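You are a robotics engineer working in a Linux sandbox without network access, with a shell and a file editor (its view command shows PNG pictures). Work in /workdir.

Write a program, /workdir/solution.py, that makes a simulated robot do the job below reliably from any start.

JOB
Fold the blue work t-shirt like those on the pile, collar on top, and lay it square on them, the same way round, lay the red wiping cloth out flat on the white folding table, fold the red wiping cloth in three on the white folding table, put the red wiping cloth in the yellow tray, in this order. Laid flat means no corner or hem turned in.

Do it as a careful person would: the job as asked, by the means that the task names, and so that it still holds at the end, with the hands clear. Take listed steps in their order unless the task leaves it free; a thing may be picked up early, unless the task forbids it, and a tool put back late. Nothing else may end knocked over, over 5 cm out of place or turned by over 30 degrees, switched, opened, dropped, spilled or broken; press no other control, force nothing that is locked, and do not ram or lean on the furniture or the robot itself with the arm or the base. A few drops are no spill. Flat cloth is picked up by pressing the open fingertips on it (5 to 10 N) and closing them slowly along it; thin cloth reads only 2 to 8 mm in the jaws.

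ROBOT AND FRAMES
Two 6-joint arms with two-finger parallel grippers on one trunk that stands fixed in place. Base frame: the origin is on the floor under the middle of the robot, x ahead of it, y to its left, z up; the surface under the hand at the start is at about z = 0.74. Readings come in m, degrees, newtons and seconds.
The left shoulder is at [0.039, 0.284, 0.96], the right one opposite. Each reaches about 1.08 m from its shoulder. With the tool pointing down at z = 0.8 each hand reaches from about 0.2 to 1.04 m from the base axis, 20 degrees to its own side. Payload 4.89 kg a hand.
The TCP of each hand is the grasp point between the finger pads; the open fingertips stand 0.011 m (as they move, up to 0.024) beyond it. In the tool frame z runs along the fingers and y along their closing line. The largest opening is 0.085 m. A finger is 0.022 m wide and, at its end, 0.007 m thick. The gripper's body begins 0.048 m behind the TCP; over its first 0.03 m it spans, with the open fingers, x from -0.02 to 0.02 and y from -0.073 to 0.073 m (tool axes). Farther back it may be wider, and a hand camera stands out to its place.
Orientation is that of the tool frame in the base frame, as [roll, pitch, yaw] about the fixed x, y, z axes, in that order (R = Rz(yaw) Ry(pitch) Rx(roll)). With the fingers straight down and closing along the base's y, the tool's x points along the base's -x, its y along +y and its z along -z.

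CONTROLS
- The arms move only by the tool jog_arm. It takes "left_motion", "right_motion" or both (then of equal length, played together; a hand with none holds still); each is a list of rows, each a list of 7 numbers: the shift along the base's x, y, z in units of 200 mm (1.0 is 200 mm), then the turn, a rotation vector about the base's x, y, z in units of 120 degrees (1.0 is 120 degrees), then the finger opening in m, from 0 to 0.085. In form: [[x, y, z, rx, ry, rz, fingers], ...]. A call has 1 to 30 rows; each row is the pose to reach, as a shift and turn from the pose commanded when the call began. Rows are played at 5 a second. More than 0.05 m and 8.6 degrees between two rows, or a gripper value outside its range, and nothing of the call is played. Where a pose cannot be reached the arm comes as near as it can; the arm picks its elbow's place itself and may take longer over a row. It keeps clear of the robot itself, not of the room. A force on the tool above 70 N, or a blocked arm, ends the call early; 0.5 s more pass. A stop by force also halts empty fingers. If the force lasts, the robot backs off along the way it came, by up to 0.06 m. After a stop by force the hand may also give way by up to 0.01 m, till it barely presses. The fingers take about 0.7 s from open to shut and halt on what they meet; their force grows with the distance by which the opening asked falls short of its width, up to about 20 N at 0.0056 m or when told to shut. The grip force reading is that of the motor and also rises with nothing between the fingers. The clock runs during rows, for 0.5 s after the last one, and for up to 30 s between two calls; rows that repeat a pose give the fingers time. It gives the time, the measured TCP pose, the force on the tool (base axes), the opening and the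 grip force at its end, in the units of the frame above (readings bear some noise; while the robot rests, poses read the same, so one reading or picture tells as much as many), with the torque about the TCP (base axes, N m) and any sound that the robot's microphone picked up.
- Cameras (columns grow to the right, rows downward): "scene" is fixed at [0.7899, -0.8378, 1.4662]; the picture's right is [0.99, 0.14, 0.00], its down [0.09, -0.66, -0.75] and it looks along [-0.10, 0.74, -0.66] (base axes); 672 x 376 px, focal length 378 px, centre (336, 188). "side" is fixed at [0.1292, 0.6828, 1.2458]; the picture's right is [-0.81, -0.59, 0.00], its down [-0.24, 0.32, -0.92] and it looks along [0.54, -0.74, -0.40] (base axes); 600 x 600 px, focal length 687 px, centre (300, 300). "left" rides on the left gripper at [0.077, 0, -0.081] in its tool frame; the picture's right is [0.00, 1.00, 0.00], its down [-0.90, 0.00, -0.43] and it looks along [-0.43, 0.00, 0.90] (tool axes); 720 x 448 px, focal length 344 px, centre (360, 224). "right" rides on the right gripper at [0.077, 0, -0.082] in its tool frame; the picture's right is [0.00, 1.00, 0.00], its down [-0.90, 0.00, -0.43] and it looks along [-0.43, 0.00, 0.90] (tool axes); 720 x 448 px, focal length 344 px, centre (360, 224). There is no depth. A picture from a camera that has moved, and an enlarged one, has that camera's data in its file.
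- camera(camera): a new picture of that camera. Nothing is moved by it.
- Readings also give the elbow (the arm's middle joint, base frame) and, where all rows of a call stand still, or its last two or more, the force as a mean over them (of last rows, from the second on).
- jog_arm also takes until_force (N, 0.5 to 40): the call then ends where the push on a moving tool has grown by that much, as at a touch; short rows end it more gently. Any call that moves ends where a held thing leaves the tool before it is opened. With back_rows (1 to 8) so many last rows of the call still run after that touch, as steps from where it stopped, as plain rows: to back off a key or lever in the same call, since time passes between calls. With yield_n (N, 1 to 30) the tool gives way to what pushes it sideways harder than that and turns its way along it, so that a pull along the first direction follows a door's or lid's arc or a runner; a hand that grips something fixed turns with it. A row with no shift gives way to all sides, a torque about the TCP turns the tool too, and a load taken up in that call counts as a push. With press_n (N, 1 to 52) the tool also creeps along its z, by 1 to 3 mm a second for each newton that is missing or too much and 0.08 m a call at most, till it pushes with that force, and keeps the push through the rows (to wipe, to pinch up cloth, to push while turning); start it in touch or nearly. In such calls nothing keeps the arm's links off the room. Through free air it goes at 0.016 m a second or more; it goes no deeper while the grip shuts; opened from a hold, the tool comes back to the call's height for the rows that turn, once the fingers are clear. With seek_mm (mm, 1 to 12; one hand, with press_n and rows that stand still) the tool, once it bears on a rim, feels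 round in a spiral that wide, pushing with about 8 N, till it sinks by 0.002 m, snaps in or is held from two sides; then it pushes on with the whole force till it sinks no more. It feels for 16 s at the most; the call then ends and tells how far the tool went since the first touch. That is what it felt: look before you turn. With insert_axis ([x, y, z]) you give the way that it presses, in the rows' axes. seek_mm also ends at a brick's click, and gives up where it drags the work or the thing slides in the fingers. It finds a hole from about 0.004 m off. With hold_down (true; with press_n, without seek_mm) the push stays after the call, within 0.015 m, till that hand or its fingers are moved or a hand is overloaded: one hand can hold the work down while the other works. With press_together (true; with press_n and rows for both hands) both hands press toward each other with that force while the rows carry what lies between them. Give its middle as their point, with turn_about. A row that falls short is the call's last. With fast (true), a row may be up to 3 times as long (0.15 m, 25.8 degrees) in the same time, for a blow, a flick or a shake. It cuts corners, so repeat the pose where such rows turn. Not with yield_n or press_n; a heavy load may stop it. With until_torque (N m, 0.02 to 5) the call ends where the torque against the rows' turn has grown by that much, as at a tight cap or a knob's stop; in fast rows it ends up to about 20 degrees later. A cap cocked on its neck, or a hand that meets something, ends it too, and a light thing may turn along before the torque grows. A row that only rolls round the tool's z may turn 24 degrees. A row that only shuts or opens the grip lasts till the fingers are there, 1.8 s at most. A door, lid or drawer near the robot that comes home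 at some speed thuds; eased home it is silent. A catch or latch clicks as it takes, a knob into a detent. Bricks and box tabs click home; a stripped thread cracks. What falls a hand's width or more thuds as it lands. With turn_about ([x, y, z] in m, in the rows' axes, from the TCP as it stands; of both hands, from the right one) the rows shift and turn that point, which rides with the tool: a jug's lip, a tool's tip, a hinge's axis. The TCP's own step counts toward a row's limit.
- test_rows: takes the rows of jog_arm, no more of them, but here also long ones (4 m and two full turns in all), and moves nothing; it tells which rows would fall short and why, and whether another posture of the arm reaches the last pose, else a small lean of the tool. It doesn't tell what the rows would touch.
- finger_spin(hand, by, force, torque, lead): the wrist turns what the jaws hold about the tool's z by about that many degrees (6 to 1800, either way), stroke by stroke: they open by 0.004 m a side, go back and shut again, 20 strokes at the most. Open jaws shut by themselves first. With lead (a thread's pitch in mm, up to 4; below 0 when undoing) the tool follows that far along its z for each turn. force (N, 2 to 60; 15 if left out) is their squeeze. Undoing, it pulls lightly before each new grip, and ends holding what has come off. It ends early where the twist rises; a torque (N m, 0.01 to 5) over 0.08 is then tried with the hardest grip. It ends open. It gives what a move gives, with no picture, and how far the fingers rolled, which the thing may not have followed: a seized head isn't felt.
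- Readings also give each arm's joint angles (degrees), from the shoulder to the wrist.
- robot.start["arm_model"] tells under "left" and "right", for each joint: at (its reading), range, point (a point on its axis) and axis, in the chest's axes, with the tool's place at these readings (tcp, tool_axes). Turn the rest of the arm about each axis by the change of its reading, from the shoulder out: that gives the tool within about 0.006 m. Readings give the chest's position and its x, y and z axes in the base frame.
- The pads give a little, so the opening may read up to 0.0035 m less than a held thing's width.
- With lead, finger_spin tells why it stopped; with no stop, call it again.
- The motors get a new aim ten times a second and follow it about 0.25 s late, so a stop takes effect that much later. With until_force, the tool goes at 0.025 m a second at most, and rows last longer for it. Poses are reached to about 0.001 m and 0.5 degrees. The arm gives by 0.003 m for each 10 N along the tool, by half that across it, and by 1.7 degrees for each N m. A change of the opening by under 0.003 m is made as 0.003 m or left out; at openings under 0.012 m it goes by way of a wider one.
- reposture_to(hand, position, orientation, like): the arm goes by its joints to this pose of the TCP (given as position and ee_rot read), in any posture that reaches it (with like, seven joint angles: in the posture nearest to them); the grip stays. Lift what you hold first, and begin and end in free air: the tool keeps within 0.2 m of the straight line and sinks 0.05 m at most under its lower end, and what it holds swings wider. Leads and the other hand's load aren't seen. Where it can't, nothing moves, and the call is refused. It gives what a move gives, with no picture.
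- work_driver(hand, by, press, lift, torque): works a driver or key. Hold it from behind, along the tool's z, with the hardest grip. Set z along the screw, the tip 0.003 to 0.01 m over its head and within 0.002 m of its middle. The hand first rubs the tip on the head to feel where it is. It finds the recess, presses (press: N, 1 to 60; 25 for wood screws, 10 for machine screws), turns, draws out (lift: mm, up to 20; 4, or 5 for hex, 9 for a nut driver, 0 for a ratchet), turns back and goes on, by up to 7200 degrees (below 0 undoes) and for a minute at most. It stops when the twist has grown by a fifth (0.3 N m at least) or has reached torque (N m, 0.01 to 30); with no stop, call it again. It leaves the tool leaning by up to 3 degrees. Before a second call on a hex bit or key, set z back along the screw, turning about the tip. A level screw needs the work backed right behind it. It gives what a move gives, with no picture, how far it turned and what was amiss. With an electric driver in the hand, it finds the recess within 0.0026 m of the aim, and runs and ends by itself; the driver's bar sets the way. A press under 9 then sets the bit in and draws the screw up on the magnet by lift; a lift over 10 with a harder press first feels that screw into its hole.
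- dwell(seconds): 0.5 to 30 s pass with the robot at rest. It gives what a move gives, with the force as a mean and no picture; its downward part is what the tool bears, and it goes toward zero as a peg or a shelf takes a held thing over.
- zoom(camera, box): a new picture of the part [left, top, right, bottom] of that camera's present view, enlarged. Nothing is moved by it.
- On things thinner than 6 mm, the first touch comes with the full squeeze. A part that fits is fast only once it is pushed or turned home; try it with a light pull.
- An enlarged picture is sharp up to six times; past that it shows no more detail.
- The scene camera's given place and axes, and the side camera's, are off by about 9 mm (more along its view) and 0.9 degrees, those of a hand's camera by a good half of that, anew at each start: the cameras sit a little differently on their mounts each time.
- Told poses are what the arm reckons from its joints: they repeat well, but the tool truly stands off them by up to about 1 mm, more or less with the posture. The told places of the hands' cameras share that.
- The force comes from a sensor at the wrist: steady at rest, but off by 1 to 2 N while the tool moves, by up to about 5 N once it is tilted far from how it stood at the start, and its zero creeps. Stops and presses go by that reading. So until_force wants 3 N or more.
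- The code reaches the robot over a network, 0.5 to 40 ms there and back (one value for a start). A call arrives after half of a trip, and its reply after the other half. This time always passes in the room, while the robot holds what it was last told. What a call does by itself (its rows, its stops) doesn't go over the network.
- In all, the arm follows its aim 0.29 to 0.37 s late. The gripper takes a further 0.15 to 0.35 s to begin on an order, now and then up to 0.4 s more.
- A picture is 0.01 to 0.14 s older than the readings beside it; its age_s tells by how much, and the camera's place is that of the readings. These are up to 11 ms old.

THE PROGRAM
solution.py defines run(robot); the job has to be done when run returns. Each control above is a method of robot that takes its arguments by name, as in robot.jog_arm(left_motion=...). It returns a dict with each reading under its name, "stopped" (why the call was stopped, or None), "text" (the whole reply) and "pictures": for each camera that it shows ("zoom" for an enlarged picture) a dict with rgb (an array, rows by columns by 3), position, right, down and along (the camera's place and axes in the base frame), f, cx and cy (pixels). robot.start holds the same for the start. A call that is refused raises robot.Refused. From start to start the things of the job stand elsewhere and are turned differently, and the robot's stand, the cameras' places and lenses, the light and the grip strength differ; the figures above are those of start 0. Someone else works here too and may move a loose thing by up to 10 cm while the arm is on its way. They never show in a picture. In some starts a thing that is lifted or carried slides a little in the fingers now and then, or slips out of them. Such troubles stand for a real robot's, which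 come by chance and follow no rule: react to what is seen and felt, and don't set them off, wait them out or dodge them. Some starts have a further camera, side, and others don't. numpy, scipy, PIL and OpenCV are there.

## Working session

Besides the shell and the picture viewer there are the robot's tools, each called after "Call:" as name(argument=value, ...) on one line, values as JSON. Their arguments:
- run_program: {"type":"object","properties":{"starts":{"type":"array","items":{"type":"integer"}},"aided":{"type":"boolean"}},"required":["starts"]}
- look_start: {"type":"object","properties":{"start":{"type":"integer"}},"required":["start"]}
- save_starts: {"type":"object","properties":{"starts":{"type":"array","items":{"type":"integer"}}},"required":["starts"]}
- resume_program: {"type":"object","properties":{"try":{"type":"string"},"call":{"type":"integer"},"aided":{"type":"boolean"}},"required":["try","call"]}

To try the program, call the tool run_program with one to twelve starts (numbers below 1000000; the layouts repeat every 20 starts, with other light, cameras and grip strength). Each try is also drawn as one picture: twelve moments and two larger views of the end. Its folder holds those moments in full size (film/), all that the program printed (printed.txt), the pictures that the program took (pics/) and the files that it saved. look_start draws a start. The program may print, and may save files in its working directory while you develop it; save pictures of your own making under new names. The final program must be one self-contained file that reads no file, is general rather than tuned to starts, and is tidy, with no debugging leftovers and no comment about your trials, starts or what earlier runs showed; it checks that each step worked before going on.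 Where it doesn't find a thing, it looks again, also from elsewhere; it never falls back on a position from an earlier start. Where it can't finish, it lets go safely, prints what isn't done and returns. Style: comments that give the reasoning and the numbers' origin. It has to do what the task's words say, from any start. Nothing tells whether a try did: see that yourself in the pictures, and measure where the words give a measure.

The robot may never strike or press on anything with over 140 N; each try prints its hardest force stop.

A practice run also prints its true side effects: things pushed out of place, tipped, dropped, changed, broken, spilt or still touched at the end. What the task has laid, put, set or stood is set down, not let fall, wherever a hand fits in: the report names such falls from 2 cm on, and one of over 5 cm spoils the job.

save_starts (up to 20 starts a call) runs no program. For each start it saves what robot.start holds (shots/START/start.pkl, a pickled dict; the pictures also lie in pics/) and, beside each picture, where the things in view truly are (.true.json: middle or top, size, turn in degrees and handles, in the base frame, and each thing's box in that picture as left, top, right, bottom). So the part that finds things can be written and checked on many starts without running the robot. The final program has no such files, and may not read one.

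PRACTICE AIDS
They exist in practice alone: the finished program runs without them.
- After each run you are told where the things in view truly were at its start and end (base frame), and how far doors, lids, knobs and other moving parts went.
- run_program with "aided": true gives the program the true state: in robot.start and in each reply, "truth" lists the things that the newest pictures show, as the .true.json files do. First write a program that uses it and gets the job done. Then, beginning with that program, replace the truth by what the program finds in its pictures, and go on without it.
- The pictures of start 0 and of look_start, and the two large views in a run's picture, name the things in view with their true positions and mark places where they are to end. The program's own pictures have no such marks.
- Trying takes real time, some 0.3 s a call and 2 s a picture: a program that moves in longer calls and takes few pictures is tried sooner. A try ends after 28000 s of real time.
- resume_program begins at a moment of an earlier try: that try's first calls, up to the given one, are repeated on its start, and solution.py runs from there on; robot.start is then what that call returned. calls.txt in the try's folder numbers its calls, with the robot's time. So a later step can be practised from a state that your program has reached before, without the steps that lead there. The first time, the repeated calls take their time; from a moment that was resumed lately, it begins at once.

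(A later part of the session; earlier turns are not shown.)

Call:
run_program(starts=[212,216,217,218,219,227,230,242,247,248,250,252], aided=true)

```text
start 212: the program ran to its end; ended at 330 s after 141 calls; force stops 0; side effects: none; picture: runs/088_start212/film.png
truly, at the start (base frame, m): blue work t-shirt middle [0.718, 0.21, 0.742], its own corners (two of the hem, then the upper outer ends) [[0.351, 0.459, 0.742], [0.351, -0.039, 0.742], [0.9, -0.152, 0.741], [0.9, 0.572, 0.741]], the middle of its top edge [1.032, 0.21, 0.742], 100% lying open; red wiping cloth middle [0.582, -0.16, 0.757], its own corners [[0.522, -0.105, 0.741], [0.476, -0.196, 0.741], [0.714, -0.207, 0.773], [0.578, -0.05, 0.741]], 33% lying open; white folding table top [0.705, 0.212, 0.74], turned 90.0 degrees; wiper tray top [0.855, -0.295, 0.744], turned -90.0 degrees; yellow tray middle [0.855, -0.295, 0.755], turned -90.0 degrees; green plug middle [0.461, -0.528, 0.747], turned 90.0 degrees; green lead middle [0.571, -0.56, 0.743]
truly, at the end (base frame, m): blue work t-shirt middle [0.829, 0.598, 0.781], its own corners (two of the hem, then the upper outer ends) [[0.788, 0.612, 0.741], [0.817, 0.606, 0.742], [0.894, 0.599, 0.741], [0.833, 0.714, 0.741]], the middle of its top edge [0.858, 0.691, 0.757], 12% lying open; red wiping cloth middle [0.857, -0.292, 0.747], its own corners [[0.988, -0.243, 0.747], [0.726, -0.261, 0.749], [0.725, -0.355, 0.745], [0.984, -0.356, 0.747]], 39% lying open; white folding table top [0.705, 0.212, 0.74], turned 90.0 degrees; wiper tray top [0.855, -0.298, 0.744], turned -90.0 degrees; folded blue t-shirt middle [0.539, 0.655, 0.769], turned -90.0 degrees; folded blue t-shirt middle [0.545, 0.661, 0.75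], turned -93.0 degrees
3

start 216: the program ran to its end; ended at 237 s after 101 calls; force stops 0; side effects: none; picture: runs/088_start216/film.png
truly, at the start (base frame, m): blue work t-shirt middle [0.618, 0.06, 0.742], its own corners (two of the hem, then the upper outer ends) [[0.251, 0.309, 0.742], [0.251, -0.189, 0.742], [0.8, -0.302, 0.741], [0.8, 0.422, 0.741]], the middle of its top edge [0.932, 0.06, 0.742], 100% lying open; red wiping cloth middle [0.482, -0.31, 0.757], its own corners [[0.422, -0.255, 0.741], [0.376, -0.346, 0.741], [0.614, -0.357, 0.773], [0.478, -0.2, 0.741]], 33% lying open; white folding table top [0.605, 0.062, 0.74], turned 90.0 degrees; wiper tray top [0.755, -0.445, 0.744], turned -90.0 degrees; yellow tray middle [0.755, -0.445, 0.755], turned -90.0 degrees
truly, at the end (base frame, m): blue work t-shirt middle [0.809, 0.469, 0.782], its own corners (two of the hem, then the upper outer ends) [[0.705, 0.49, 0.742], [0.805, 0.551, 0.744], [0.852, 0.466, 0.741], [0.77, 0.596, 0.742]], the middle of its top edge [0.91, 0.468, 0.745], 13% lying open; red wiping cloth middle [0.759, -0.438, 0.747], its own corners [[0.889, -0.394, 0.75], [0.631, -0.386, 0.749], [0.628, -0.497, 0.75], [0.888, -0.501, 0.747]], 39% lying open; white folding table top [0.605, 0.062, 0.74], turned 90.0 degrees; wiper tray top [0.756, -0.444, 0.744], turned -90.0 degrees; folded blue t-shirt middle [0.442, 0.485, 0.769], turned -91.0 degrees; folded blue t-shirt middle [0.447, 0.492, 0.75], turned -93.0 degrees; yellow tray middle [0.756, -0.444, 0.755], turned -90.0 degrees
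3

start 217: the program ran to its end; ended at 195 s after 82 calls; force stops 0; side effects: none; picture: runs/088_start217/film.png
truly, at the start (base frame, m): blue work t-shirt middle [0.668, 0.16, 0.742], its own corners (two of the hem, then the upper outer ends) [[0.301, 0.409, 0.742], [0.301, -0.089, 0.742], [0.85, -0.202, 0.741], [0.85, 0.522, 0.741]], the middle of its top edge [0.982, 0.16, 0.742], 100% lying open; red wiping cloth middle [0.532, -0.21, 0.757], its own corners [[0.472, -0.155, 0.741], [0.426, -0.246, 0.741], [0.664, -0.257, 0.773], [0.528, -0.1, 0.741]], 33% lying open; white folding table top [0.655, 0.162, 0.74], turned 90.0 degrees; wiper tray top [0.805, -0.345, 0.744], turned -90.0 degrees; yellow tray middle [0.805, -0.345, 0.755], turned -90.0 degrees; green lead middle [0.521, -0.61, 0.743]; green plug middle [0.411, -0.578, 0.747], turned 90.0 degrees; folded blue t-shirt middle [0.499, 0.584, 0.769], turned -87.0 degrees; green plug middle [0.411, -0.642, 0.747], turned 90.0 degrees; folded blue t-shirt middle [0.505, 0.591, 0.75], turned -90.0 degrees
truly, at the end (base frame, m): blue work t-shirt middle [0.817, 0.565, 0.784], its own corners (two of the hem, then the upper outer ends) [[0.804, 0.543, 0.742], [0.879, 0.603, 0.741], [0.857, 0.569, 0.741], [0.758, 0.694, 0.741]], the middle of its top edge [0.879, 0.588, 0.761], 13% lying open; red wiping cloth middle [0.808, -0.343, 0.749], its own corners [[0.672, -0.394, 0.745], [0.938, -0.399, 0.745], [0.938, -0.298, 0.758], [0.69, -0.297, 0.749]], 37% lying open; white folding table top [0.655, 0.162, 0.74], turned 90.0 degrees; wiper tray top [0.806, -0.346, 0.744], turned -90.0 degrees; folded blue t-shirt middle [0.499, 0.584, 0.769], turned -87.0 degrees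; folded blue t-shirt middle [0.505, 0.591, 0.75], turned -90.0 degrees
3

start 218: the program ran to its end; ended at 190 s after 83 calls; force stops 0; side effects: none; picture: runs/088_start218/film.png
truly, at the start (base frame, m): blue work t-shirt middle [0.618, 0.16, 0.742], its own corners (two of the hem, then the upper outer ends) [[0.251, 0.409, 0.742], [0.251, -0.089, 0.742], [0.8, -0.202, 0.741], [0.8, 0.522, 0.741]], the middle of its top edge [0.932, 0.16, 0.742], 100% lying open; red wiping cloth middle [0.482, -0.21, 0.757], its own corners [[0.422, -0.155, 0.741], [0.376, -0.246, 0.741], [0.614, -0.257, 0.773], [0.478, -0.1, 0.741]], 33% lying open; white folding table top [0.605, 0.162, 0.74], turned 90.0 degrees; wiper tray top [0.755, -0.345, 0.744], turned -90.0 degrees; yellow tray middle [0.755, -0.345, 0.755], turned -90.0 degrees; green lead middle [0.471, -0.61, 0.743]
truly, at the end (base frame, m): blue work t-shirt middle [0.811, 0.562, 0.781], its own corners (two of the hem, then the upper outer ends) [[0.701, 0.608, 0.741], [0.832, 0.583, 0.741], [0.9, 0.559, 0.741], [0.761, 0.693, 0.743]], the middle of its top edge [0.83, 0.588, 0.755], 14% lying open; red wiping cloth middle [0.758, -0.34, 0.747], its own corners [[0.889, -0.298, 0.759], [0.635, -0.296, 0.757], [0.627, -0.397, 0.75], [0.889, -0.396, 0.745]], 38% lying open; white folding table top [0.605, 0.162, 0.74], turned 90.0 degrees; wiper tray top [0.755, -0.346, 0.744], turned -89.0 degrees; folded blue t-shirt middle [0.449, 0.606, 0.769], turned -89.0 degrees; folded blue t-shirt middle [0.454, 0.612, 0.75], turned -91.0 degrees; yellow tray middle [0.755, -0.346, 0.755], turned -89.0 degrees
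3

start 219: the program ran to its end; ended at 205 s after 85 calls; force stops 0; side effects: none; picture: runs/088_start219/film.png
truly, at the start (base frame, m): blue work t-shirt middle [0.568, 0.11, 0.742], its own corners (two of the hem, then the upper outer ends) [[0.201, 0.359, 0.742], [0.201, -0.139, 0.742], [0.751, -0.252, 0.741], [0.75, 0.472, 0.741]], the middle of its top edge [0.881, 0.11, 0.742], 100% lying open; red wiping cloth middle [0.432, -0.26, 0.757], its own corners [[0.372, -0.205, 0.741], [0.326, -0.296, 0.741], [0.564, -0.307, 0.773], [0.428, -0.15, 0.741]], 33% lying open; white folding table top [0.555, 0.113, 0.74], turned 90.0 degrees; wiper tray top [0.705, -0.395, 0.744], turned -90.0 degrees; yellow tray middle [0.705, -0.395, 0.755], turned -90.0 degrees; green lead middle [0.421, -0.66, 0.743]; green plug middle [0.311, -0.628, 0.747], turned 90.0 degrees
truly, at the end (base frame, m): blue work t-shirt middle [0.755, 0.511, 0.784], its own corners (two of the hem, then the upper outer ends) [[0.728, 0.482, 0.741], [0.783, 0.584, 0.749], [0.788, 0.533, 0.741], [0.698, 0.628, 0.741]], the middle of its top edge [0.825, 0.537, 0.742], 13% lying open; red wiping cloth middle [0.7, -0.391, 0.749], its own corners [[0.832, -0.356, 0.748], [0.572, -0.347, 0.75], [0.57, -0.457, 0.745], [0.834, -0.44, 0.745]], 37% lying open; white folding table top [0.555, 0.113, 0.74], turned 90.0 degrees; wiper tray top [0.704, -0.397, 0.744], turned -90.0 degrees; folded blue t-shirt middle [0.376, 0.555, 0.769], turned -89.0 degrees; folded blue t-shirt middle [0.382, 0.562, 0.75], turned -92.0 degrees; yellow tray middle [0.704, -0.397, 0.755], turned -90.0 degrees
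3

start 227: the program ran to its end; ended at 459 s after 201 calls; force stops 0; side effects: none; picture: runs/088_start227/film.png
truly, at the start (base frame, m): blue work t-shirt middle [0.618, 0.21, 0.742], its own corners (two of the hem, then the upper outer ends) [[0.251, 0.459, 0.742], [0.251, -0.039, 0.742], [0.8, -0.152, 0.741], [0.8, 0.572, 0.741]], the middle of its top edge [0.932, 0.21, 0.742], 100% lying open; red wiping cloth middle [0.482, -0.16, 0.757], its own corners [[0.422, -0.105, 0.741], [0.376, -0.196, 0.741], [0.614, -0.207, 0.773], [0.478, -0.05, 0.741]], 33% lying open; white folding table top [0.605, 0.212, 0.74], turned 90.0 degrees; wiper tray top [0.755, -0.295, 0.744], turned -90.0 degrees; yellow tray middle [0.755, -0.295, 0.755], turned -90.0 degrees
truly, at the end (base frame, m): blue work t-shirt middle [0.805, 0.604, 0.782], its own corners (two of the hem, then the upper outer ends) [[0.77, 0.587, 0.742], [0.82, 0.687, 0.742], [0.843, 0.6, 0.741], [0.734, 0.721, 0.741]], the middle of its top edge [0.9, 0.622, 0.741], 14% lying open; red wiping cloth middle [0.752, -0.284, 0.749], its own corners [[0.655, -0.252, 0.775], [0.876, -0.252, 0.753], [0.882, -0.338, 0.753], [0.621, -0.34, 0.745]], 35% lying open; white folding table top [0.605, 0.212, 0.74], turned 90.0 degrees; wiper tray top [0.755, -0.297, 0.744], turned -90.0 degrees; folded blue t-shirt middle [0.438, 0.648, 0.769], turned -85.0 degrees; folded blue t-shirt middle [0.443, 0.655, 0.75], turned -87.0 degrees; yellow tray middle [0.755, -0.297, 0.755], turned -90.0 degrees
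3

start 230: the program ran to its end; ended at 204 s after 85 calls; force stops 0; side effects: none; picture: runs/088_start230/film.png
truly, at the start (base frame, m): blue work t-shirt middle [0.668, 0.16, 0.742], its own corners (two of the hem, then the upper outer ends) [[0.301, 0.409, 0.742], [0.301, -0.089, 0.742], [0.85, -0.202, 0.741], [0.85, 0.522, 0.741]], the middle of its top edge [0.982, 0.16, 0.742], 100% lying open; red wiping cloth middle [0.532, -0.21, 0.757], its own corners [[0.472, -0.155, 0.741], [0.426, -0.246, 0.741], [0.664, -0.257, 0.773], [0.528, -0.1, 0.741]], 33% lying open; white folding table top [0.655, 0.162, 0.74], turned 90.0 degrees; wiper tray top [0.805, -0.345, 0.744], turned -90.0 degrees; yellow tray middle [0.805, -0.345, 0.755], turned -90.0 degrees; folded blue t-shirt middle [0.49, 0.573, 0.769], turned -86.0 degrees; folded blue t-shirt middle [0.495, 0.58, 0.75], turned -88.0 degrees; green lead middle [0.521, -0.61, 0.743]; green plug middle [0.411, -0.578, 0.747], turned 90.0 degrees
truly, at the end (base frame, m): blue work t-shirt middle [0.822, 0.55, 0.779], its own corners (two of the hem, then the upper outer ends) [[0.743, 0.464, 0.757], [0.793, 0.457, 0.749], [0.854, 0.503, 0.741], [0.762, 0.628, 0.741]], the middle of its top edge [0.971, 0.604, 0.756], 24% lying open; red wiping cloth middle [0.807, -0.342, 0.747], its own corners [[0.676, -0.405, 0.745], [0.936, -0.401, 0.745], [0.939, -0.297, 0.746], [0.685, -0.278, 0.747]], 41% lying open; white folding table top [0.655, 0.162, 0.74], turned 90.0 degrees; wiper tray top [0.805, -0.346, 0.744], turned -90.0 degrees; folded blue t-shirt middle [0.49, 0.573, 0.769], turned -86.0 degrees; folded blue t-shirt middle [0.495, 0.58, 0.75], turned -88.0 degrees
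3

start 242: the program ran to its end; ended at 455 s after 202 calls; force stops 0; side effects: none; picture: runs/088_start242/film.png
truly, at the start (base frame, m): blue work t-shirt middle [0.618, 0.16, 0.742], its own corners (two of the hem, then the upper outer ends) [[0.251, 0.409, 0.742], [0.251, -0.089, 0.742], [0.801, -0.202, 0.741], [0.8, 0.522, 0.741]], the middle of its top edge [0.931, 0.16, 0.742], 100% lying open; red wiping cloth middle [0.482, -0.21, 0.757], its own corners [[0.422, -0.155, 0.741], [0.376, -0.246, 0.741], [0.614, -0.257, 0.773], [0.478, -0.1, 0.741]], 33% lying open; white folding table top [0.605, 0.163, 0.74], turned 90.0 degrees; wiper tray top [0.755, -0.345, 0.744], turned -90.0 degrees; yellow tray middle [0.755, -0.345, 0.755], turned -90.0 degrees; green lead middle [0.471, -0.61, 0.743]; green plug middle [0.361, -0.578, 0.747], turned 90.0 degrees
truly, at the end (base frame, m): blue work t-shirt middle [0.793, 0.556, 0.782], its own corners (two of the hem, then the upper outer ends) [[0.774, 0.544, 0.741], [0.851, 0.642, 0.742], [0.857, 0.557, 0.741], [0.746, 0.684, 0.741]], the middle of its top edge [0.891, 0.559, 0.75], 14% lying open; red wiping cloth middle [0.756, -0.337, 0.747], its own corners [[0.892, -0.385, 0.751], [0.633, -0.403, 0.75], [0.62, -0.297, 0.75], [0.877, -0.278, 0.749]], 39% lying open; white folding table top [0.605, 0.163, 0.74], turned 90.0 degrees; wiper tray top [0.756, -0.347, 0.744], turned -90.0 degrees; folded blue t-shirt middle [0.446, 0.554, 0.769], turned -87.0 degrees; folded blue t-shirt middle [0.451, 0.561, 0.75], turned -90.0 degrees; yellow tray middle [0.756, -0.347, 0.755], turned -90.0 degrees
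3

start 247: the program ran to its end; ended at 232 s after 94 calls; force stops 0; side effects: none; picture: runs/088_start247/film.png
truly, at the start (base frame, m): blue work t-shirt middle [0.618, 0.21, 0.742], its own corners (two of the hem, then the upper outer ends) [[0.251, 0.459, 0.742], [0.251, -0.039, 0.742], [0.8, -0.152, 0.741], [0.8, 0.572, 0.741]], the middle of its top edge [0.932, 0.21, 0.742], 100% lying open; red wiping cloth middle [0.482, -0.16, 0.757], its own corners [[0.422, -0.105, 0.741], [0.376, -0.196, 0.741], [0.614, -0.207, 0.773], [0.478, -0.05, 0.741]], 33% lying open; white folding table top [0.605, 0.212, 0.74], turned 90.0 degrees; wiper tray top [0.755, -0.295, 0.744], turned -90.0 degrees; yellow tray middle [0.755, -0.295, 0.755], turned -90.0 degrees
truly, at the end (base frame, m): blue work t-shirt middle [0.822, 0.603, 0.783], its own corners (two of the hem, then the upper outer ends) [[0.739, 0.598, 0.741], [0.825, 0.591, 0.741], [0.892, 0.584, 0.741], [0.847, 0.683, 0.741]], the middle of its top edge [0.842, 0.69, 0.764], 13% lying open; red wiping cloth middle [0.751, -0.293, 0.747], its own corners [[0.619, -0.354, 0.745], [0.882, -0.355, 0.745], [0.882, -0.249, 0.748], [0.619, -0.248, 0.75]], 40% lying open; white folding table top [0.605, 0.212, 0.74], turned 90.0 degrees; wiper tray top [0.754, -0.296, 0.744], turned -90.0 degrees; folded blue t-shirt middle [0.438, 0.648, 0.769], turned -85.0 degrees; folded blue t-shirt middle [0.443, 0.655, 0.75], turned -87.0 degrees; yellow tray middle [0.754, -0.296, 0.755], turned -90.0 degrees
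3

start 248: the program ran to its end; ended at 266 s after 114 calls; force stops 0; side effects: none; picture: runs/088_start248/film.png
truly, at the start (base frame, m): blue work t-shirt middle [0.618, 0.06, 0.742], its own corners (two of the hem, then the upper outer ends) [[0.251, 0.309, 0.742], [0.251, -0.189, 0.742], [0.801, -0.302, 0.741], [0.8, 0.422, 0.741]], the middle of its top edge [0.931, 0.06, 0.742], 100% lying open; red wiping cloth middle [0.482, -0.31, 0.757], its own corners [[0.422, -0.255, 0.741], [0.376, -0.346, 0.741], [0.614, -0.357, 0.773], [0.478, -0.2, 0.741]], 33% lying open; white folding table top [0.605, 0.063, 0.74], turned 90.0 degrees; wiper tray top [0.755, -0.445, 0.744], turned -90.0 degrees; yellow tray middle [0.755, -0.445, 0.755], turned -90.0 degrees; green plug middle [0.361, -0.678, 0.747], turned 90.0 degrees; green lead middle [0.471, -0.71, 0.743]; folded blue t-shirt middle [0.445, 0.474, 0.769], turned -86.0 degrees; folded blue t-shirt middle [0.45, 0.481, 0.75], turned -89.0 degrees; green plug middle [0.361, -0.742, 0.747], turned 90.0 degrees
truly, at the end (base frame, m): blue work t-shirt middle [0.813, 0.463, 0.781], its own corners (two of the hem, then the upper outer ends) [[0.773, 0.448, 0.741], [0.849, 0.514, 0.741], [0.846, 0.439, 0.741], [0.747, 0.599, 0.741]], the middle of its top edge [0.872, 0.46, 0.749], 13% lying open; red wiping cloth middle [0.751, -0.443, 0.752], its own corners [[0.623, -0.475, 0.751], [0.839, -0.514, 0.746], [0.877, -0.398, 0.745], [0.628, -0.393, 0.747]], 35% lying open; white folding table top [0.605, 0.063, 0.74], turned 90.0 degrees; wiper tray top [0.754, -0.447, 0.744], turned -90.0 degrees; folded blue t-shirt middle [0.445, 0.474, 0.769], turned -86.0 degrees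; folded blue t-shirt middle [0.45, 0.481, 0.75], turned -89.0 degrees; yellow tray middle [0.754, -0.447, 0.755], turned -90.0 degrees
3

start 250: the program ran to its end; ended at 253 s after 108 calls; force stops 0; side effects: none; picture: runs/088_start250/film.png
truly, at the start (base frame, m): blue work t-shirt middle [0.668, 0.16, 0.742], its own corners (two of the hem, then the upper outer ends) [[0.301, 0.409, 0.742], [0.301, -0.089, 0.742], [0.85, -0.202, 0.741], [0.85, 0.522, 0.741]], the middle of its top edge [0.982, 0.16, 0.742], 100% lying open; red wiping cloth middle [0.532, -0.21, 0.757], its own corners [[0.472, -0.155, 0.741], [0.426, -0.246, 0.741], [0.664, -0.257, 0.773], [0.528, -0.1, 0.741]], 33% lying open; white folding table top [0.655, 0.162, 0.74], turned 90.0 degrees; wiper tray top [0.805, -0.345, 0.744], turned -90.0 degrees; yellow tray middle [0.805, -0.345, 0.755], turned -90.0 degrees
truly, at the end (base frame, m): blue work t-shirt middle [0.822, 0.557, 0.783], its own corners (two of the hem, then the upper outer ends) [[0.72, 0.595, 0.741], [0.848, 0.615, 0.742], [0.895, 0.557, 0.741], [0.775, 0.723, 0.749]], the middle of its top edge [0.875, 0.588, 0.758], 15% lying open; red wiping cloth middle [0.801, -0.339, 0.747], its own corners [[0.934, -0.293, 0.746], [0.675, -0.284, 0.749], [0.666, -0.396, 0.745], [0.927, -0.403, 0.745]], 39% lying open; white folding table top [0.655, 0.162, 0.74], turned 90.0 degrees; wiper tray top [0.804, -0.347, 0.744], turned -90.0 degrees; folded blue t-shirt middle [0.49, 0.573, 0.769], turned -86.0 degrees; folded blue t-shirt middle [0.495, 0.58, 0.75], turned -88.0 degrees
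3

start 252: the program ran to its end; ended at 401 s after 171 calls; force stops 0; side effects: none; picture: runs/088_start252/film.png
truly, at the start (base frame, m): blue work t-shirt middle [0.718, 0.21, 0.742], its own corners (two of the hem, then the upper outer ends) [[0.351, 0.459, 0.742], [0.351, -0.039, 0.742], [0.9, -0.152, 0.741], [0.9, 0.572, 0.741]], the middle of its top edge [1.032, 0.21, 0.742], 100% lying open; red wiping cloth middle [0.582, -0.16, 0.757], its own corners [[0.522, -0.105, 0.741], [0.476, -0.196, 0.741], [0.714, -0.207, 0.773], [0.578, -0.05, 0.741]], 33% lying open; white folding table top [0.705, 0.212, 0.74], turned 90.0 degrees; wiper tray top [0.855, -0.295, 0.744], turned -90.0 degrees; yellow tray middle [0.855, -0.295, 0.755], turned -90.0 degrees; folded blue t-shirt middle [0.539, 0.655, 0.769], turned -90.0 degrees; folded blue t-shirt middle [0.545, 0.661, 0.75], turned -93.0 degrees; green plug middle [0.461, -0.528, 0.747], turned 90.0 degrees; green lead middle [0.571, -0.56, 0.743]
truly, at the end (base frame, m): blue work t-shirt middle [0.826, 0.613, 0.784], its own corners (two of the hem, then the upper outer ends) [[0.799, 0.592, 0.742], [0.86, 0.661, 0.741], [0.855, 0.603, 0.741], [0.8, 0.739, 0.741]], the middle of its top edge [0.898, 0.602, 0.754], 12% lying open; red wiping cloth middle [0.849, -0.288, 0.748], its own corners [[0.98, -0.251, 0.753], [0.743, -0.255, 0.764], [0.711, -0.338, 0.745], [0.974, -0.353, 0.746]], 37% lying open; white folding table top [0.705, 0.212, 0.74], turned 90.0 degrees; wiper tray top [0.852, -0.298, 0.744], turned -90.0 degrees; folded blue t-shirt middle [0.539, 0.655, 0.769], turned -90.0 degrees; folded blue t-shirt middle [0.545, 0.661, 0.75], turned -93.0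 degrees
3
```

```bash
cd /workdir; ls runs | tail -30; python3 dev/cl.py runs/088_* | head -150
```

```text
084_start223
084_start224
084_start227
084_start230
085_start212
086_start212
087_start240
087_start241
087_start242
087_start243
087_start247
087_start248
087_start249
087_start250
087_start251
087_start252
087_start254
087_start255
088_start212
088_start216
088_start217
088_start218
088_start219
088_start227
088_start230
088_start242
088_start247
088_start248
088_start250
088_start252
start212 244 464 L-28 292f62 L+20 403 L-19 503 S 562 S 582 S 585 L+21 729c2.7(11) S 762c1.9(4) R89 760c1.3(6) 289f96 289f96 g7/7 g6/7 275f95
start216 242 323 L+17 417 L-21 651 S 743c1.4(11) S 746c1.5(10) R83 745c1.4(10) 288f95 287f95 g9/8 g5/7 272f96
start217 243 385 L-15 744c2.0(10) S 759c1.7(5) R-11 754c2.1(8) 288f97 289f96 g9/8 g6/6 259f94
start218 243 555 L+24 655 S 761c1.0(13) R78 764c0.9(13) 290f97 290f97 g9/7 g7/5 264f96
start219 244 571 L+24 741c1.1(16) S 755c0.6(11) R81 756c1.0(5) 287f97 287f97 g6/6 g6/5 257f91
start227 242 533 L-14 760c3.2(23) S 763c3.2(22) S 762c3.3(25) S 764c3.0(23) L+18 713 S 714 S 706 S 709 L-18 661 S 709 S 706 S 706 <flip> L-18 614 S 621 S 621 L+17 736c1.7(37) S 760c1.5(6) R1 756c2.0(7) 283f97 283f97 g8/5 g7/5 252f92
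start230 245 355 L+24 560 S 750c0.9(13) R-73 747c0.9(6) 276f92 277f94 g6/10 g4/6 290f90
start242 244 369 L+23 660 S 696 S 694 S 691 L-21 600 S 706 S 694 S 693 L+21 691 S 701 S 699 S 698 <flip> L+22 513 S 518 S 522 L-21 677 S 746c2.3(17) R-85 742c2.2(17) 287f96 287f96 g6/8 g6/5 275f95
start247 241 327 L+19 342 L-23 662 S 747c1.0(8) R-86 750c1.2(5) 284f96 285f96 g8/5 g7/5 274f95
start248 244 350 L-15 518 S 548 S 544 S 636 L+19 700 S 765c1.1(9) R-3 763c1.4(8) 286f96 286f97 g10/15 g7/4 240f83
start250 242 311 L+18 419 L-20 660 S 742c3.1(29) S 741c4.1(31) S 747c2.0(9) R87 741c2.2(13) 286f96 287f96 g6/8 g5/7 276f96
start252 244 339 L+20 471 L-21 685 S 737c3.4(66) S 737c2.0(63) S 738c2.8(74) B1 744c-(73) L+21 675 S 755c4.7(32) S 756c3.8(31) S 756c3.4(32) B1 760c3.2(27) L-21 679 S 750c1.8(6) R88 745c1.6(7) 289f94 289f94 !again l4! g6/8 g4/6 264f93
```

```bash
cd /workdir/dev; wc -l src/*.py; cat build.py; cat src/a_motion.py
```

```text
  240 src/a_motion.py
  236 src/b_sight.py
  332 src/c_shirt.py
  381 src/d_cloth.py
  157 src/e_tray.py
   31 src/f_run.py
   56 src/z_dev.py
 1433 total
import glob,sys,re
src=''.join(open(f).read() for f in sorted(glob.glob('/workdir/dev/src/[a-y]_*.py')))
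if len(sys.argv)>1 and sys.argv[1]=='final':
    src=''.join(l for l in src.splitlines(True) if not l.rstrip().endswith('# DEV'))
    open('/workdir/solution.py','w').write(src)
else:
    src+=open('/workdir/dev/src/z_dev.py').read()
    open('/workdir/dev/sol.py','w').write(src)
    if len(sys.argv)>1:
        open('/workdir/solution.py','w').write(src+(open(sys.argv[1]).read() if sys.argv[1]!='dev' else ''))
from collections import namedtuple
from contextlib import suppress
from itertools import combinations, cycle, product, takewhile

import cv2
import numpy as np
from scipy import ndimage
from scipy.optimize import least_squares
from scipy.spatial.transform import Rotation

HANDS = ("left", "right")
SIDES = {"left": 1, "right": -1}
TABLE = 0.74        # height of the table top, from the robot's description
OPEN = 0.085        # the largest finger opening
FINGER = 0.007      # a finger's thickness at its end
SHOULDERS = {"left": np.array([0.06, 0.42]), "right": np.array([0.06, -0.42])}   # the arms' upright axes
UP = np.array([0.0, 0.0, 1.0])

STEPS = FOLD_SHIRT, LAY_FLAT, FOLD_CLOTH, INTO_TRAY = (
    "fold the t-shirt and lay it square on the pile", "lay the wiping cloth out flat",
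    "fold the wiping cloth in three", "put the wiping cloth in the tray")


class Unfinished(Exception):
    """A step of the job can't be done."""


class Interrupted(Exception):
    """A move ended early: by force, out of reach, or because the cloth left the fingers."""


# ---------------------------------------------------------------------------- geometry

def heading(degrees):
    return np.array([np.cos(np.radians(degrees)), np.sin(np.radians(degrees))])


def bearing(vector):
    return np.degrees(np.arctan2(vector[1], vector[0]))


def wrapped(degrees):
    return (degrees + 180) % 360 - 180


def at(xy, height):
    """The point that lies `height` above the table at xy."""
    return np.array([xy[0], xy[1], TABLE + height])


class Frame:
    """Level axes laid on a thing: u runs along `yaw`, v to the left of it."""

    def __init__(self, origin, yaw):
        self.origin, self.yaw = np.array(origin[:2], float), yaw
        self.u, self.v = heading(yaw), heading(yaw + 90)

    def place(self, u, v):
        return self.origin + u * self.u + v * self.v

    def local(self, points):
        return (points - self.origin) @ self.u, (points - self.origin) @ self.v


def tool(yaw=0.0, lean=0.0, roll=0.0):
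    """Fingers down, closing across the heading `yaw`, the hand camera behind them.

    `lean` swings the fingertips along that heading, `roll` to its left.
    """
    return Rotation.from_euler("ZXY", [yaw, roll, 180 - lean], degrees=True)


def wrist_yaw(hand, turn):
    """The tool's heading, counted from the middle of what the last joint allows over the table."""
    _, _, sine, cosine = (turn * tool().inv()).as_quat()
    return wrapped(2 * bearing((cosine, sine)) + 25 * SIDES[hand])


def swing_between(hand, start, goal):
    """The rotation vector from one turn to another: the long way round where the last joint would run out."""
    swing = (goal * start.inv()).as_rotvec(degrees=True)
    if abs(wrist_yaw(hand, goal) - wrist_yaw(hand, start)) > 180:
        swing *= 1 - 360 / np.linalg.norm(swing)
    return swing


# ---------------------------------------------------------------------------- moving

TIP = 0.0245        # the shut fingertips stand this far beyond the TCP
EMPTY = 0.0012      # empty fingers read under 1 mm; pinched cloth reads 2 to 8 mm
ROW_STEP = 0.045    # with the TCP's swing about the tips, under the 0.05 m that a row may take
ROW_TURN = 8.3      # under the 8.6 degrees that a row may take

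# A hand's pose by the place of its shut fingertips. None keeps what the hand has.
Pose = namedtuple("Pose", "tip turn gap", defaults=(None, None, None))
LIGHTLY = dict(press_n=4, insert_axis=[0, 0, -1])   # enough for the fingertips to take spread cloth along
SETTLE = [Pose()] * 5   # a press that starts 5 mm over the table takes a second to build up


def touching(point, turn, gap):
    """The pose in which the lowest edge of fingers opened by `gap` is at `point`."""
    # The fingers swing on links: wide open they end 0.011 m beyond the TCP.
    shorter = TIP - np.interp(gap, [0, 0.02, 0.05, 0.07, OPEN], [TIP, 0.0238, 0.0205, 0.016, 0.011])
    across, _, along = turn.as_matrix().T
    # A leaning finger, 0.022 m wide, meets the table with a corner.
    return Pose(point + shorter * along + 0.011 * abs(across[2]) * UP, turn, gap)


def from_above(grip):
    """The way down to just over a grip."""
    return [grip._replace(tip=grip.tip - 0.15 * grip.turn.apply(UP)), grip._replace(tip=grip.tip + 0.03 * UP)]


class Arms:
    """Both arms, moved through lists of poses in the base frame."""

    def __init__(self, robot):
        self.robot = robot
        self.reading = robot.start
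        self.asked = {hand: 0.0 if robot.start[hand + "_gripper_force"] > 10 else min(self.gap(hand), OPEN)
                      for hand in HANDS}

    def turn(self, hand):
        return Rotation.from_euler("xyz", self.reading[hand + "_ee_rot"], degrees=True)

    def tip(self, hand):
        return self.reading[hand + "_position"] + TIP * self.turn(hand).apply(UP)

    def gap(self, hand):
        return self.reading[hand + "_finger_gap"]

    def pose(self, hand):
        return Pose(self.tip(hand), self.turn(hand), self.asked[hand])

    def _rows(self, ways, step):
        """Cuts the hands' ways into rows; the hands pass their n-th poses together."""
        now = {hand: self.pose(hand) for hand in ways}
        rows = {hand: [now[hand]] for hand in ways}
        for poses in zip(*ways.values()):
            goal = {hand: Pose(*(old if new is None else new for old, new in zip(now[hand], pose)))
                    for hand, pose in zip(ways, poses)}
            swing = {hand: swing_between(hand, now[hand].turn, goal[hand].turn) for hand in ways}
            count = max(max(np.linalg.norm(goal[hand].tip - now[hand].tip) / step,
                            np.linalg.norm(swing[hand]) / ROW_TURN, 1) for hand in ways)
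            for hand in ways:
                a, b = now[hand], goal[hand]
                rows[hand] += [Pose(a.tip + k * (b.tip - a.tip),
                                    Rotation.from_rotvec(k * swing[hand], degrees=True) * a.turn,
                                    a.gap + k * (b.gap - a.gap))
                               for k in np.linspace(0, 1, int(np.ceil(count)) + 1)[1:]]
            now = goal
        return rows

    @staticmethod
    def _encode(start, pose):
        shift = pose.tip - start.tip - TIP * (pose.turn.apply(UP) - start.turn.apply(UP))
        swing = (pose.turn * start.turn.inv()).as_rotvec(degrees=True)
        return [*map(float, shift / 0.2), *map(float, swing / 120), float(np.clip(pose.gap, 0, OPEN))]

    def move(self, step=ROW_STEP, feel=None, **ways):
        """Moves the named hands, each to a pose or through a list of poses.

        `feel` holds jog_arm's force options; such a move may end anywhere on its way.
        Any other move that doesn't arrive raises Interrupted.
        """
        ways = {hand: way if isinstance(way, list) else [way] for hand, way in ways.items()}
        longest = max(map(len, ways.values()))
        rows = self._rows({hand: way + [Pose()] * (longest - len(way)) for hand, way in ways.items()}, step)
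        while len(next(iter(rows.values()))) > 1:
            # A call takes 30 rows, and its turns are told from its start, so they stay under half a circle.
            count = min(len(list(takewhile(lambda pose: (pose.turn * poses[0].turn.inv()).magnitude() < 2.9, poses[:31])))
                        for poses in rows.values())
            part = {hand: poses[:count] for hand, poses in rows.items()}
            rows = {hand: poses[count - 1:] for hand, poses in rows.items()}
            motions = {hand + "_motion": [self._encode(poses[0], pose) for pose in poses[1:]]
                       for hand, poses in part.items()}
            self.reading = self.robot.jog_arm(**motions, **(feel or {}))
            self.asked.update({hand: poses[-1].gap for hand, poses in part.items()})
            trace(self, part, feel)  # DEV
            stopped = self.reading["stopped"]
            if stopped and "left the tool" in stopped and all(self.asked[hand] > 0 for hand in part):
                # Cloth that only lay against open fingers has come away from them: go on from here.
                passed = np.argmin(np.sum([[np.linalg.norm(self.tip(hand) - pose.tip) for pose in poses[1:]]
                                           for hand, poses in part.items()], axis=0))
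                return self.move(step, feel, **{hand: part[hand][1 + passed:] + rows[hand][1:] for hand in part})
            if stopped and feel and "left the tool" not in stopped:
                return
            if stopped:
                raise Interrupted(stopped)
            if not feel and any(np.linalg.norm(self.tip(hand) - poses[-1].tip) > 0.02 for hand, poses in part.items()):
                raise Interrupted("a pose was out of reach")

    def follow(self, *stations, **options):
        """Moves both hands through stations, each of which gives a pose for either hand."""
        self.move(**{hand: [poses[hand] for poses in stations] for hand in HANDS}, **options)

    def holds(self, hand):
        return self.asked[hand] == 0 and self.gap(hand) > EMPTY

    def pinch(self, closing=None, least=EMPTY, **poses):
        """From `poses` just over flat cloth: presses the open fingertips on it and shuts them along it.

        `closing` may give each hand's own list of poses for that. A hand that gathers less than `least`
        tries once more; Interrupted is raised if it is empty then.
        """
        closing = closing or {hand: [Pose(gap=pose.gap / 2), Pose(gap=0.0)] for hand, pose in poses.items()}
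        for again in (False, True):
            if again:
                note('trouble again', *['%s%.0f' % (h[0], 1000 * self.gap(h)) for h in poses])  # DEV
                self.move(**{hand: [Pose(self.tip(hand) + 0.015 * UP * (not self.holds(hand)))]
                             + [Pose(gap=pose.gap)] * 3 for hand, pose in poses.items()})
            self.move(step=0.025, **poses)
            self.move(feel=dict(press_n=7, insert_axis=[0, 0, -1]),   # the middle of 5 to 10 N
                      **{hand: SETTLE + closing[hand] for hand in poses})
            poses = {hand: pose for hand, pose in poses.items() if self.gap(hand) <= least}
            if not poses:
                return
        if not all(map(self.holds, poses)):
            raise Interrupted("a pinch stayed empty")

    def pinch_from_above(self, closing=None, least=EMPTY, **poses):
        """Comes down along the fingers and pinches."""
        self.move(**{hand: from_above(pose) for hand, pose in poses.items()})
        self.pinch(closing, least, **poses)

    def lift_off(self, *hands):
        self.move(**{hand: [Pose(self.tip(hand) + up * UP) for up in (0.02, 0.1)] for hand in hands})

    def let_go(self):
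        """Sets down what the hands hold, wherever they are, and raises them clear."""
        def try_move(force, ways):
            # A slip may be told of once more in the next call, which it ends.
            for _ in range(3 if ways else 0):
                with suppress(Interrupted):
                    return self.move(feel=dict(until_force=force), **ways)

        try_move(6, {hand: Pose(at(self.tip(hand), 0.015)) for hand in HANDS if self.holds(hand)})
        try_move(40, {hand: [Pose(gap=max(self.asked[hand], 0.04))] * 4 for hand in HANDS})
        try_move(40, {hand: Pose(self.tip(hand) + np.r_[0.04 * heading(bearing(SHOULDERS[hand] - self.tip(hand)[:2])),
                                                       max(0, TABLE + 0.12 - self.tip(hand)[2])]) for hand in HANDS})
```

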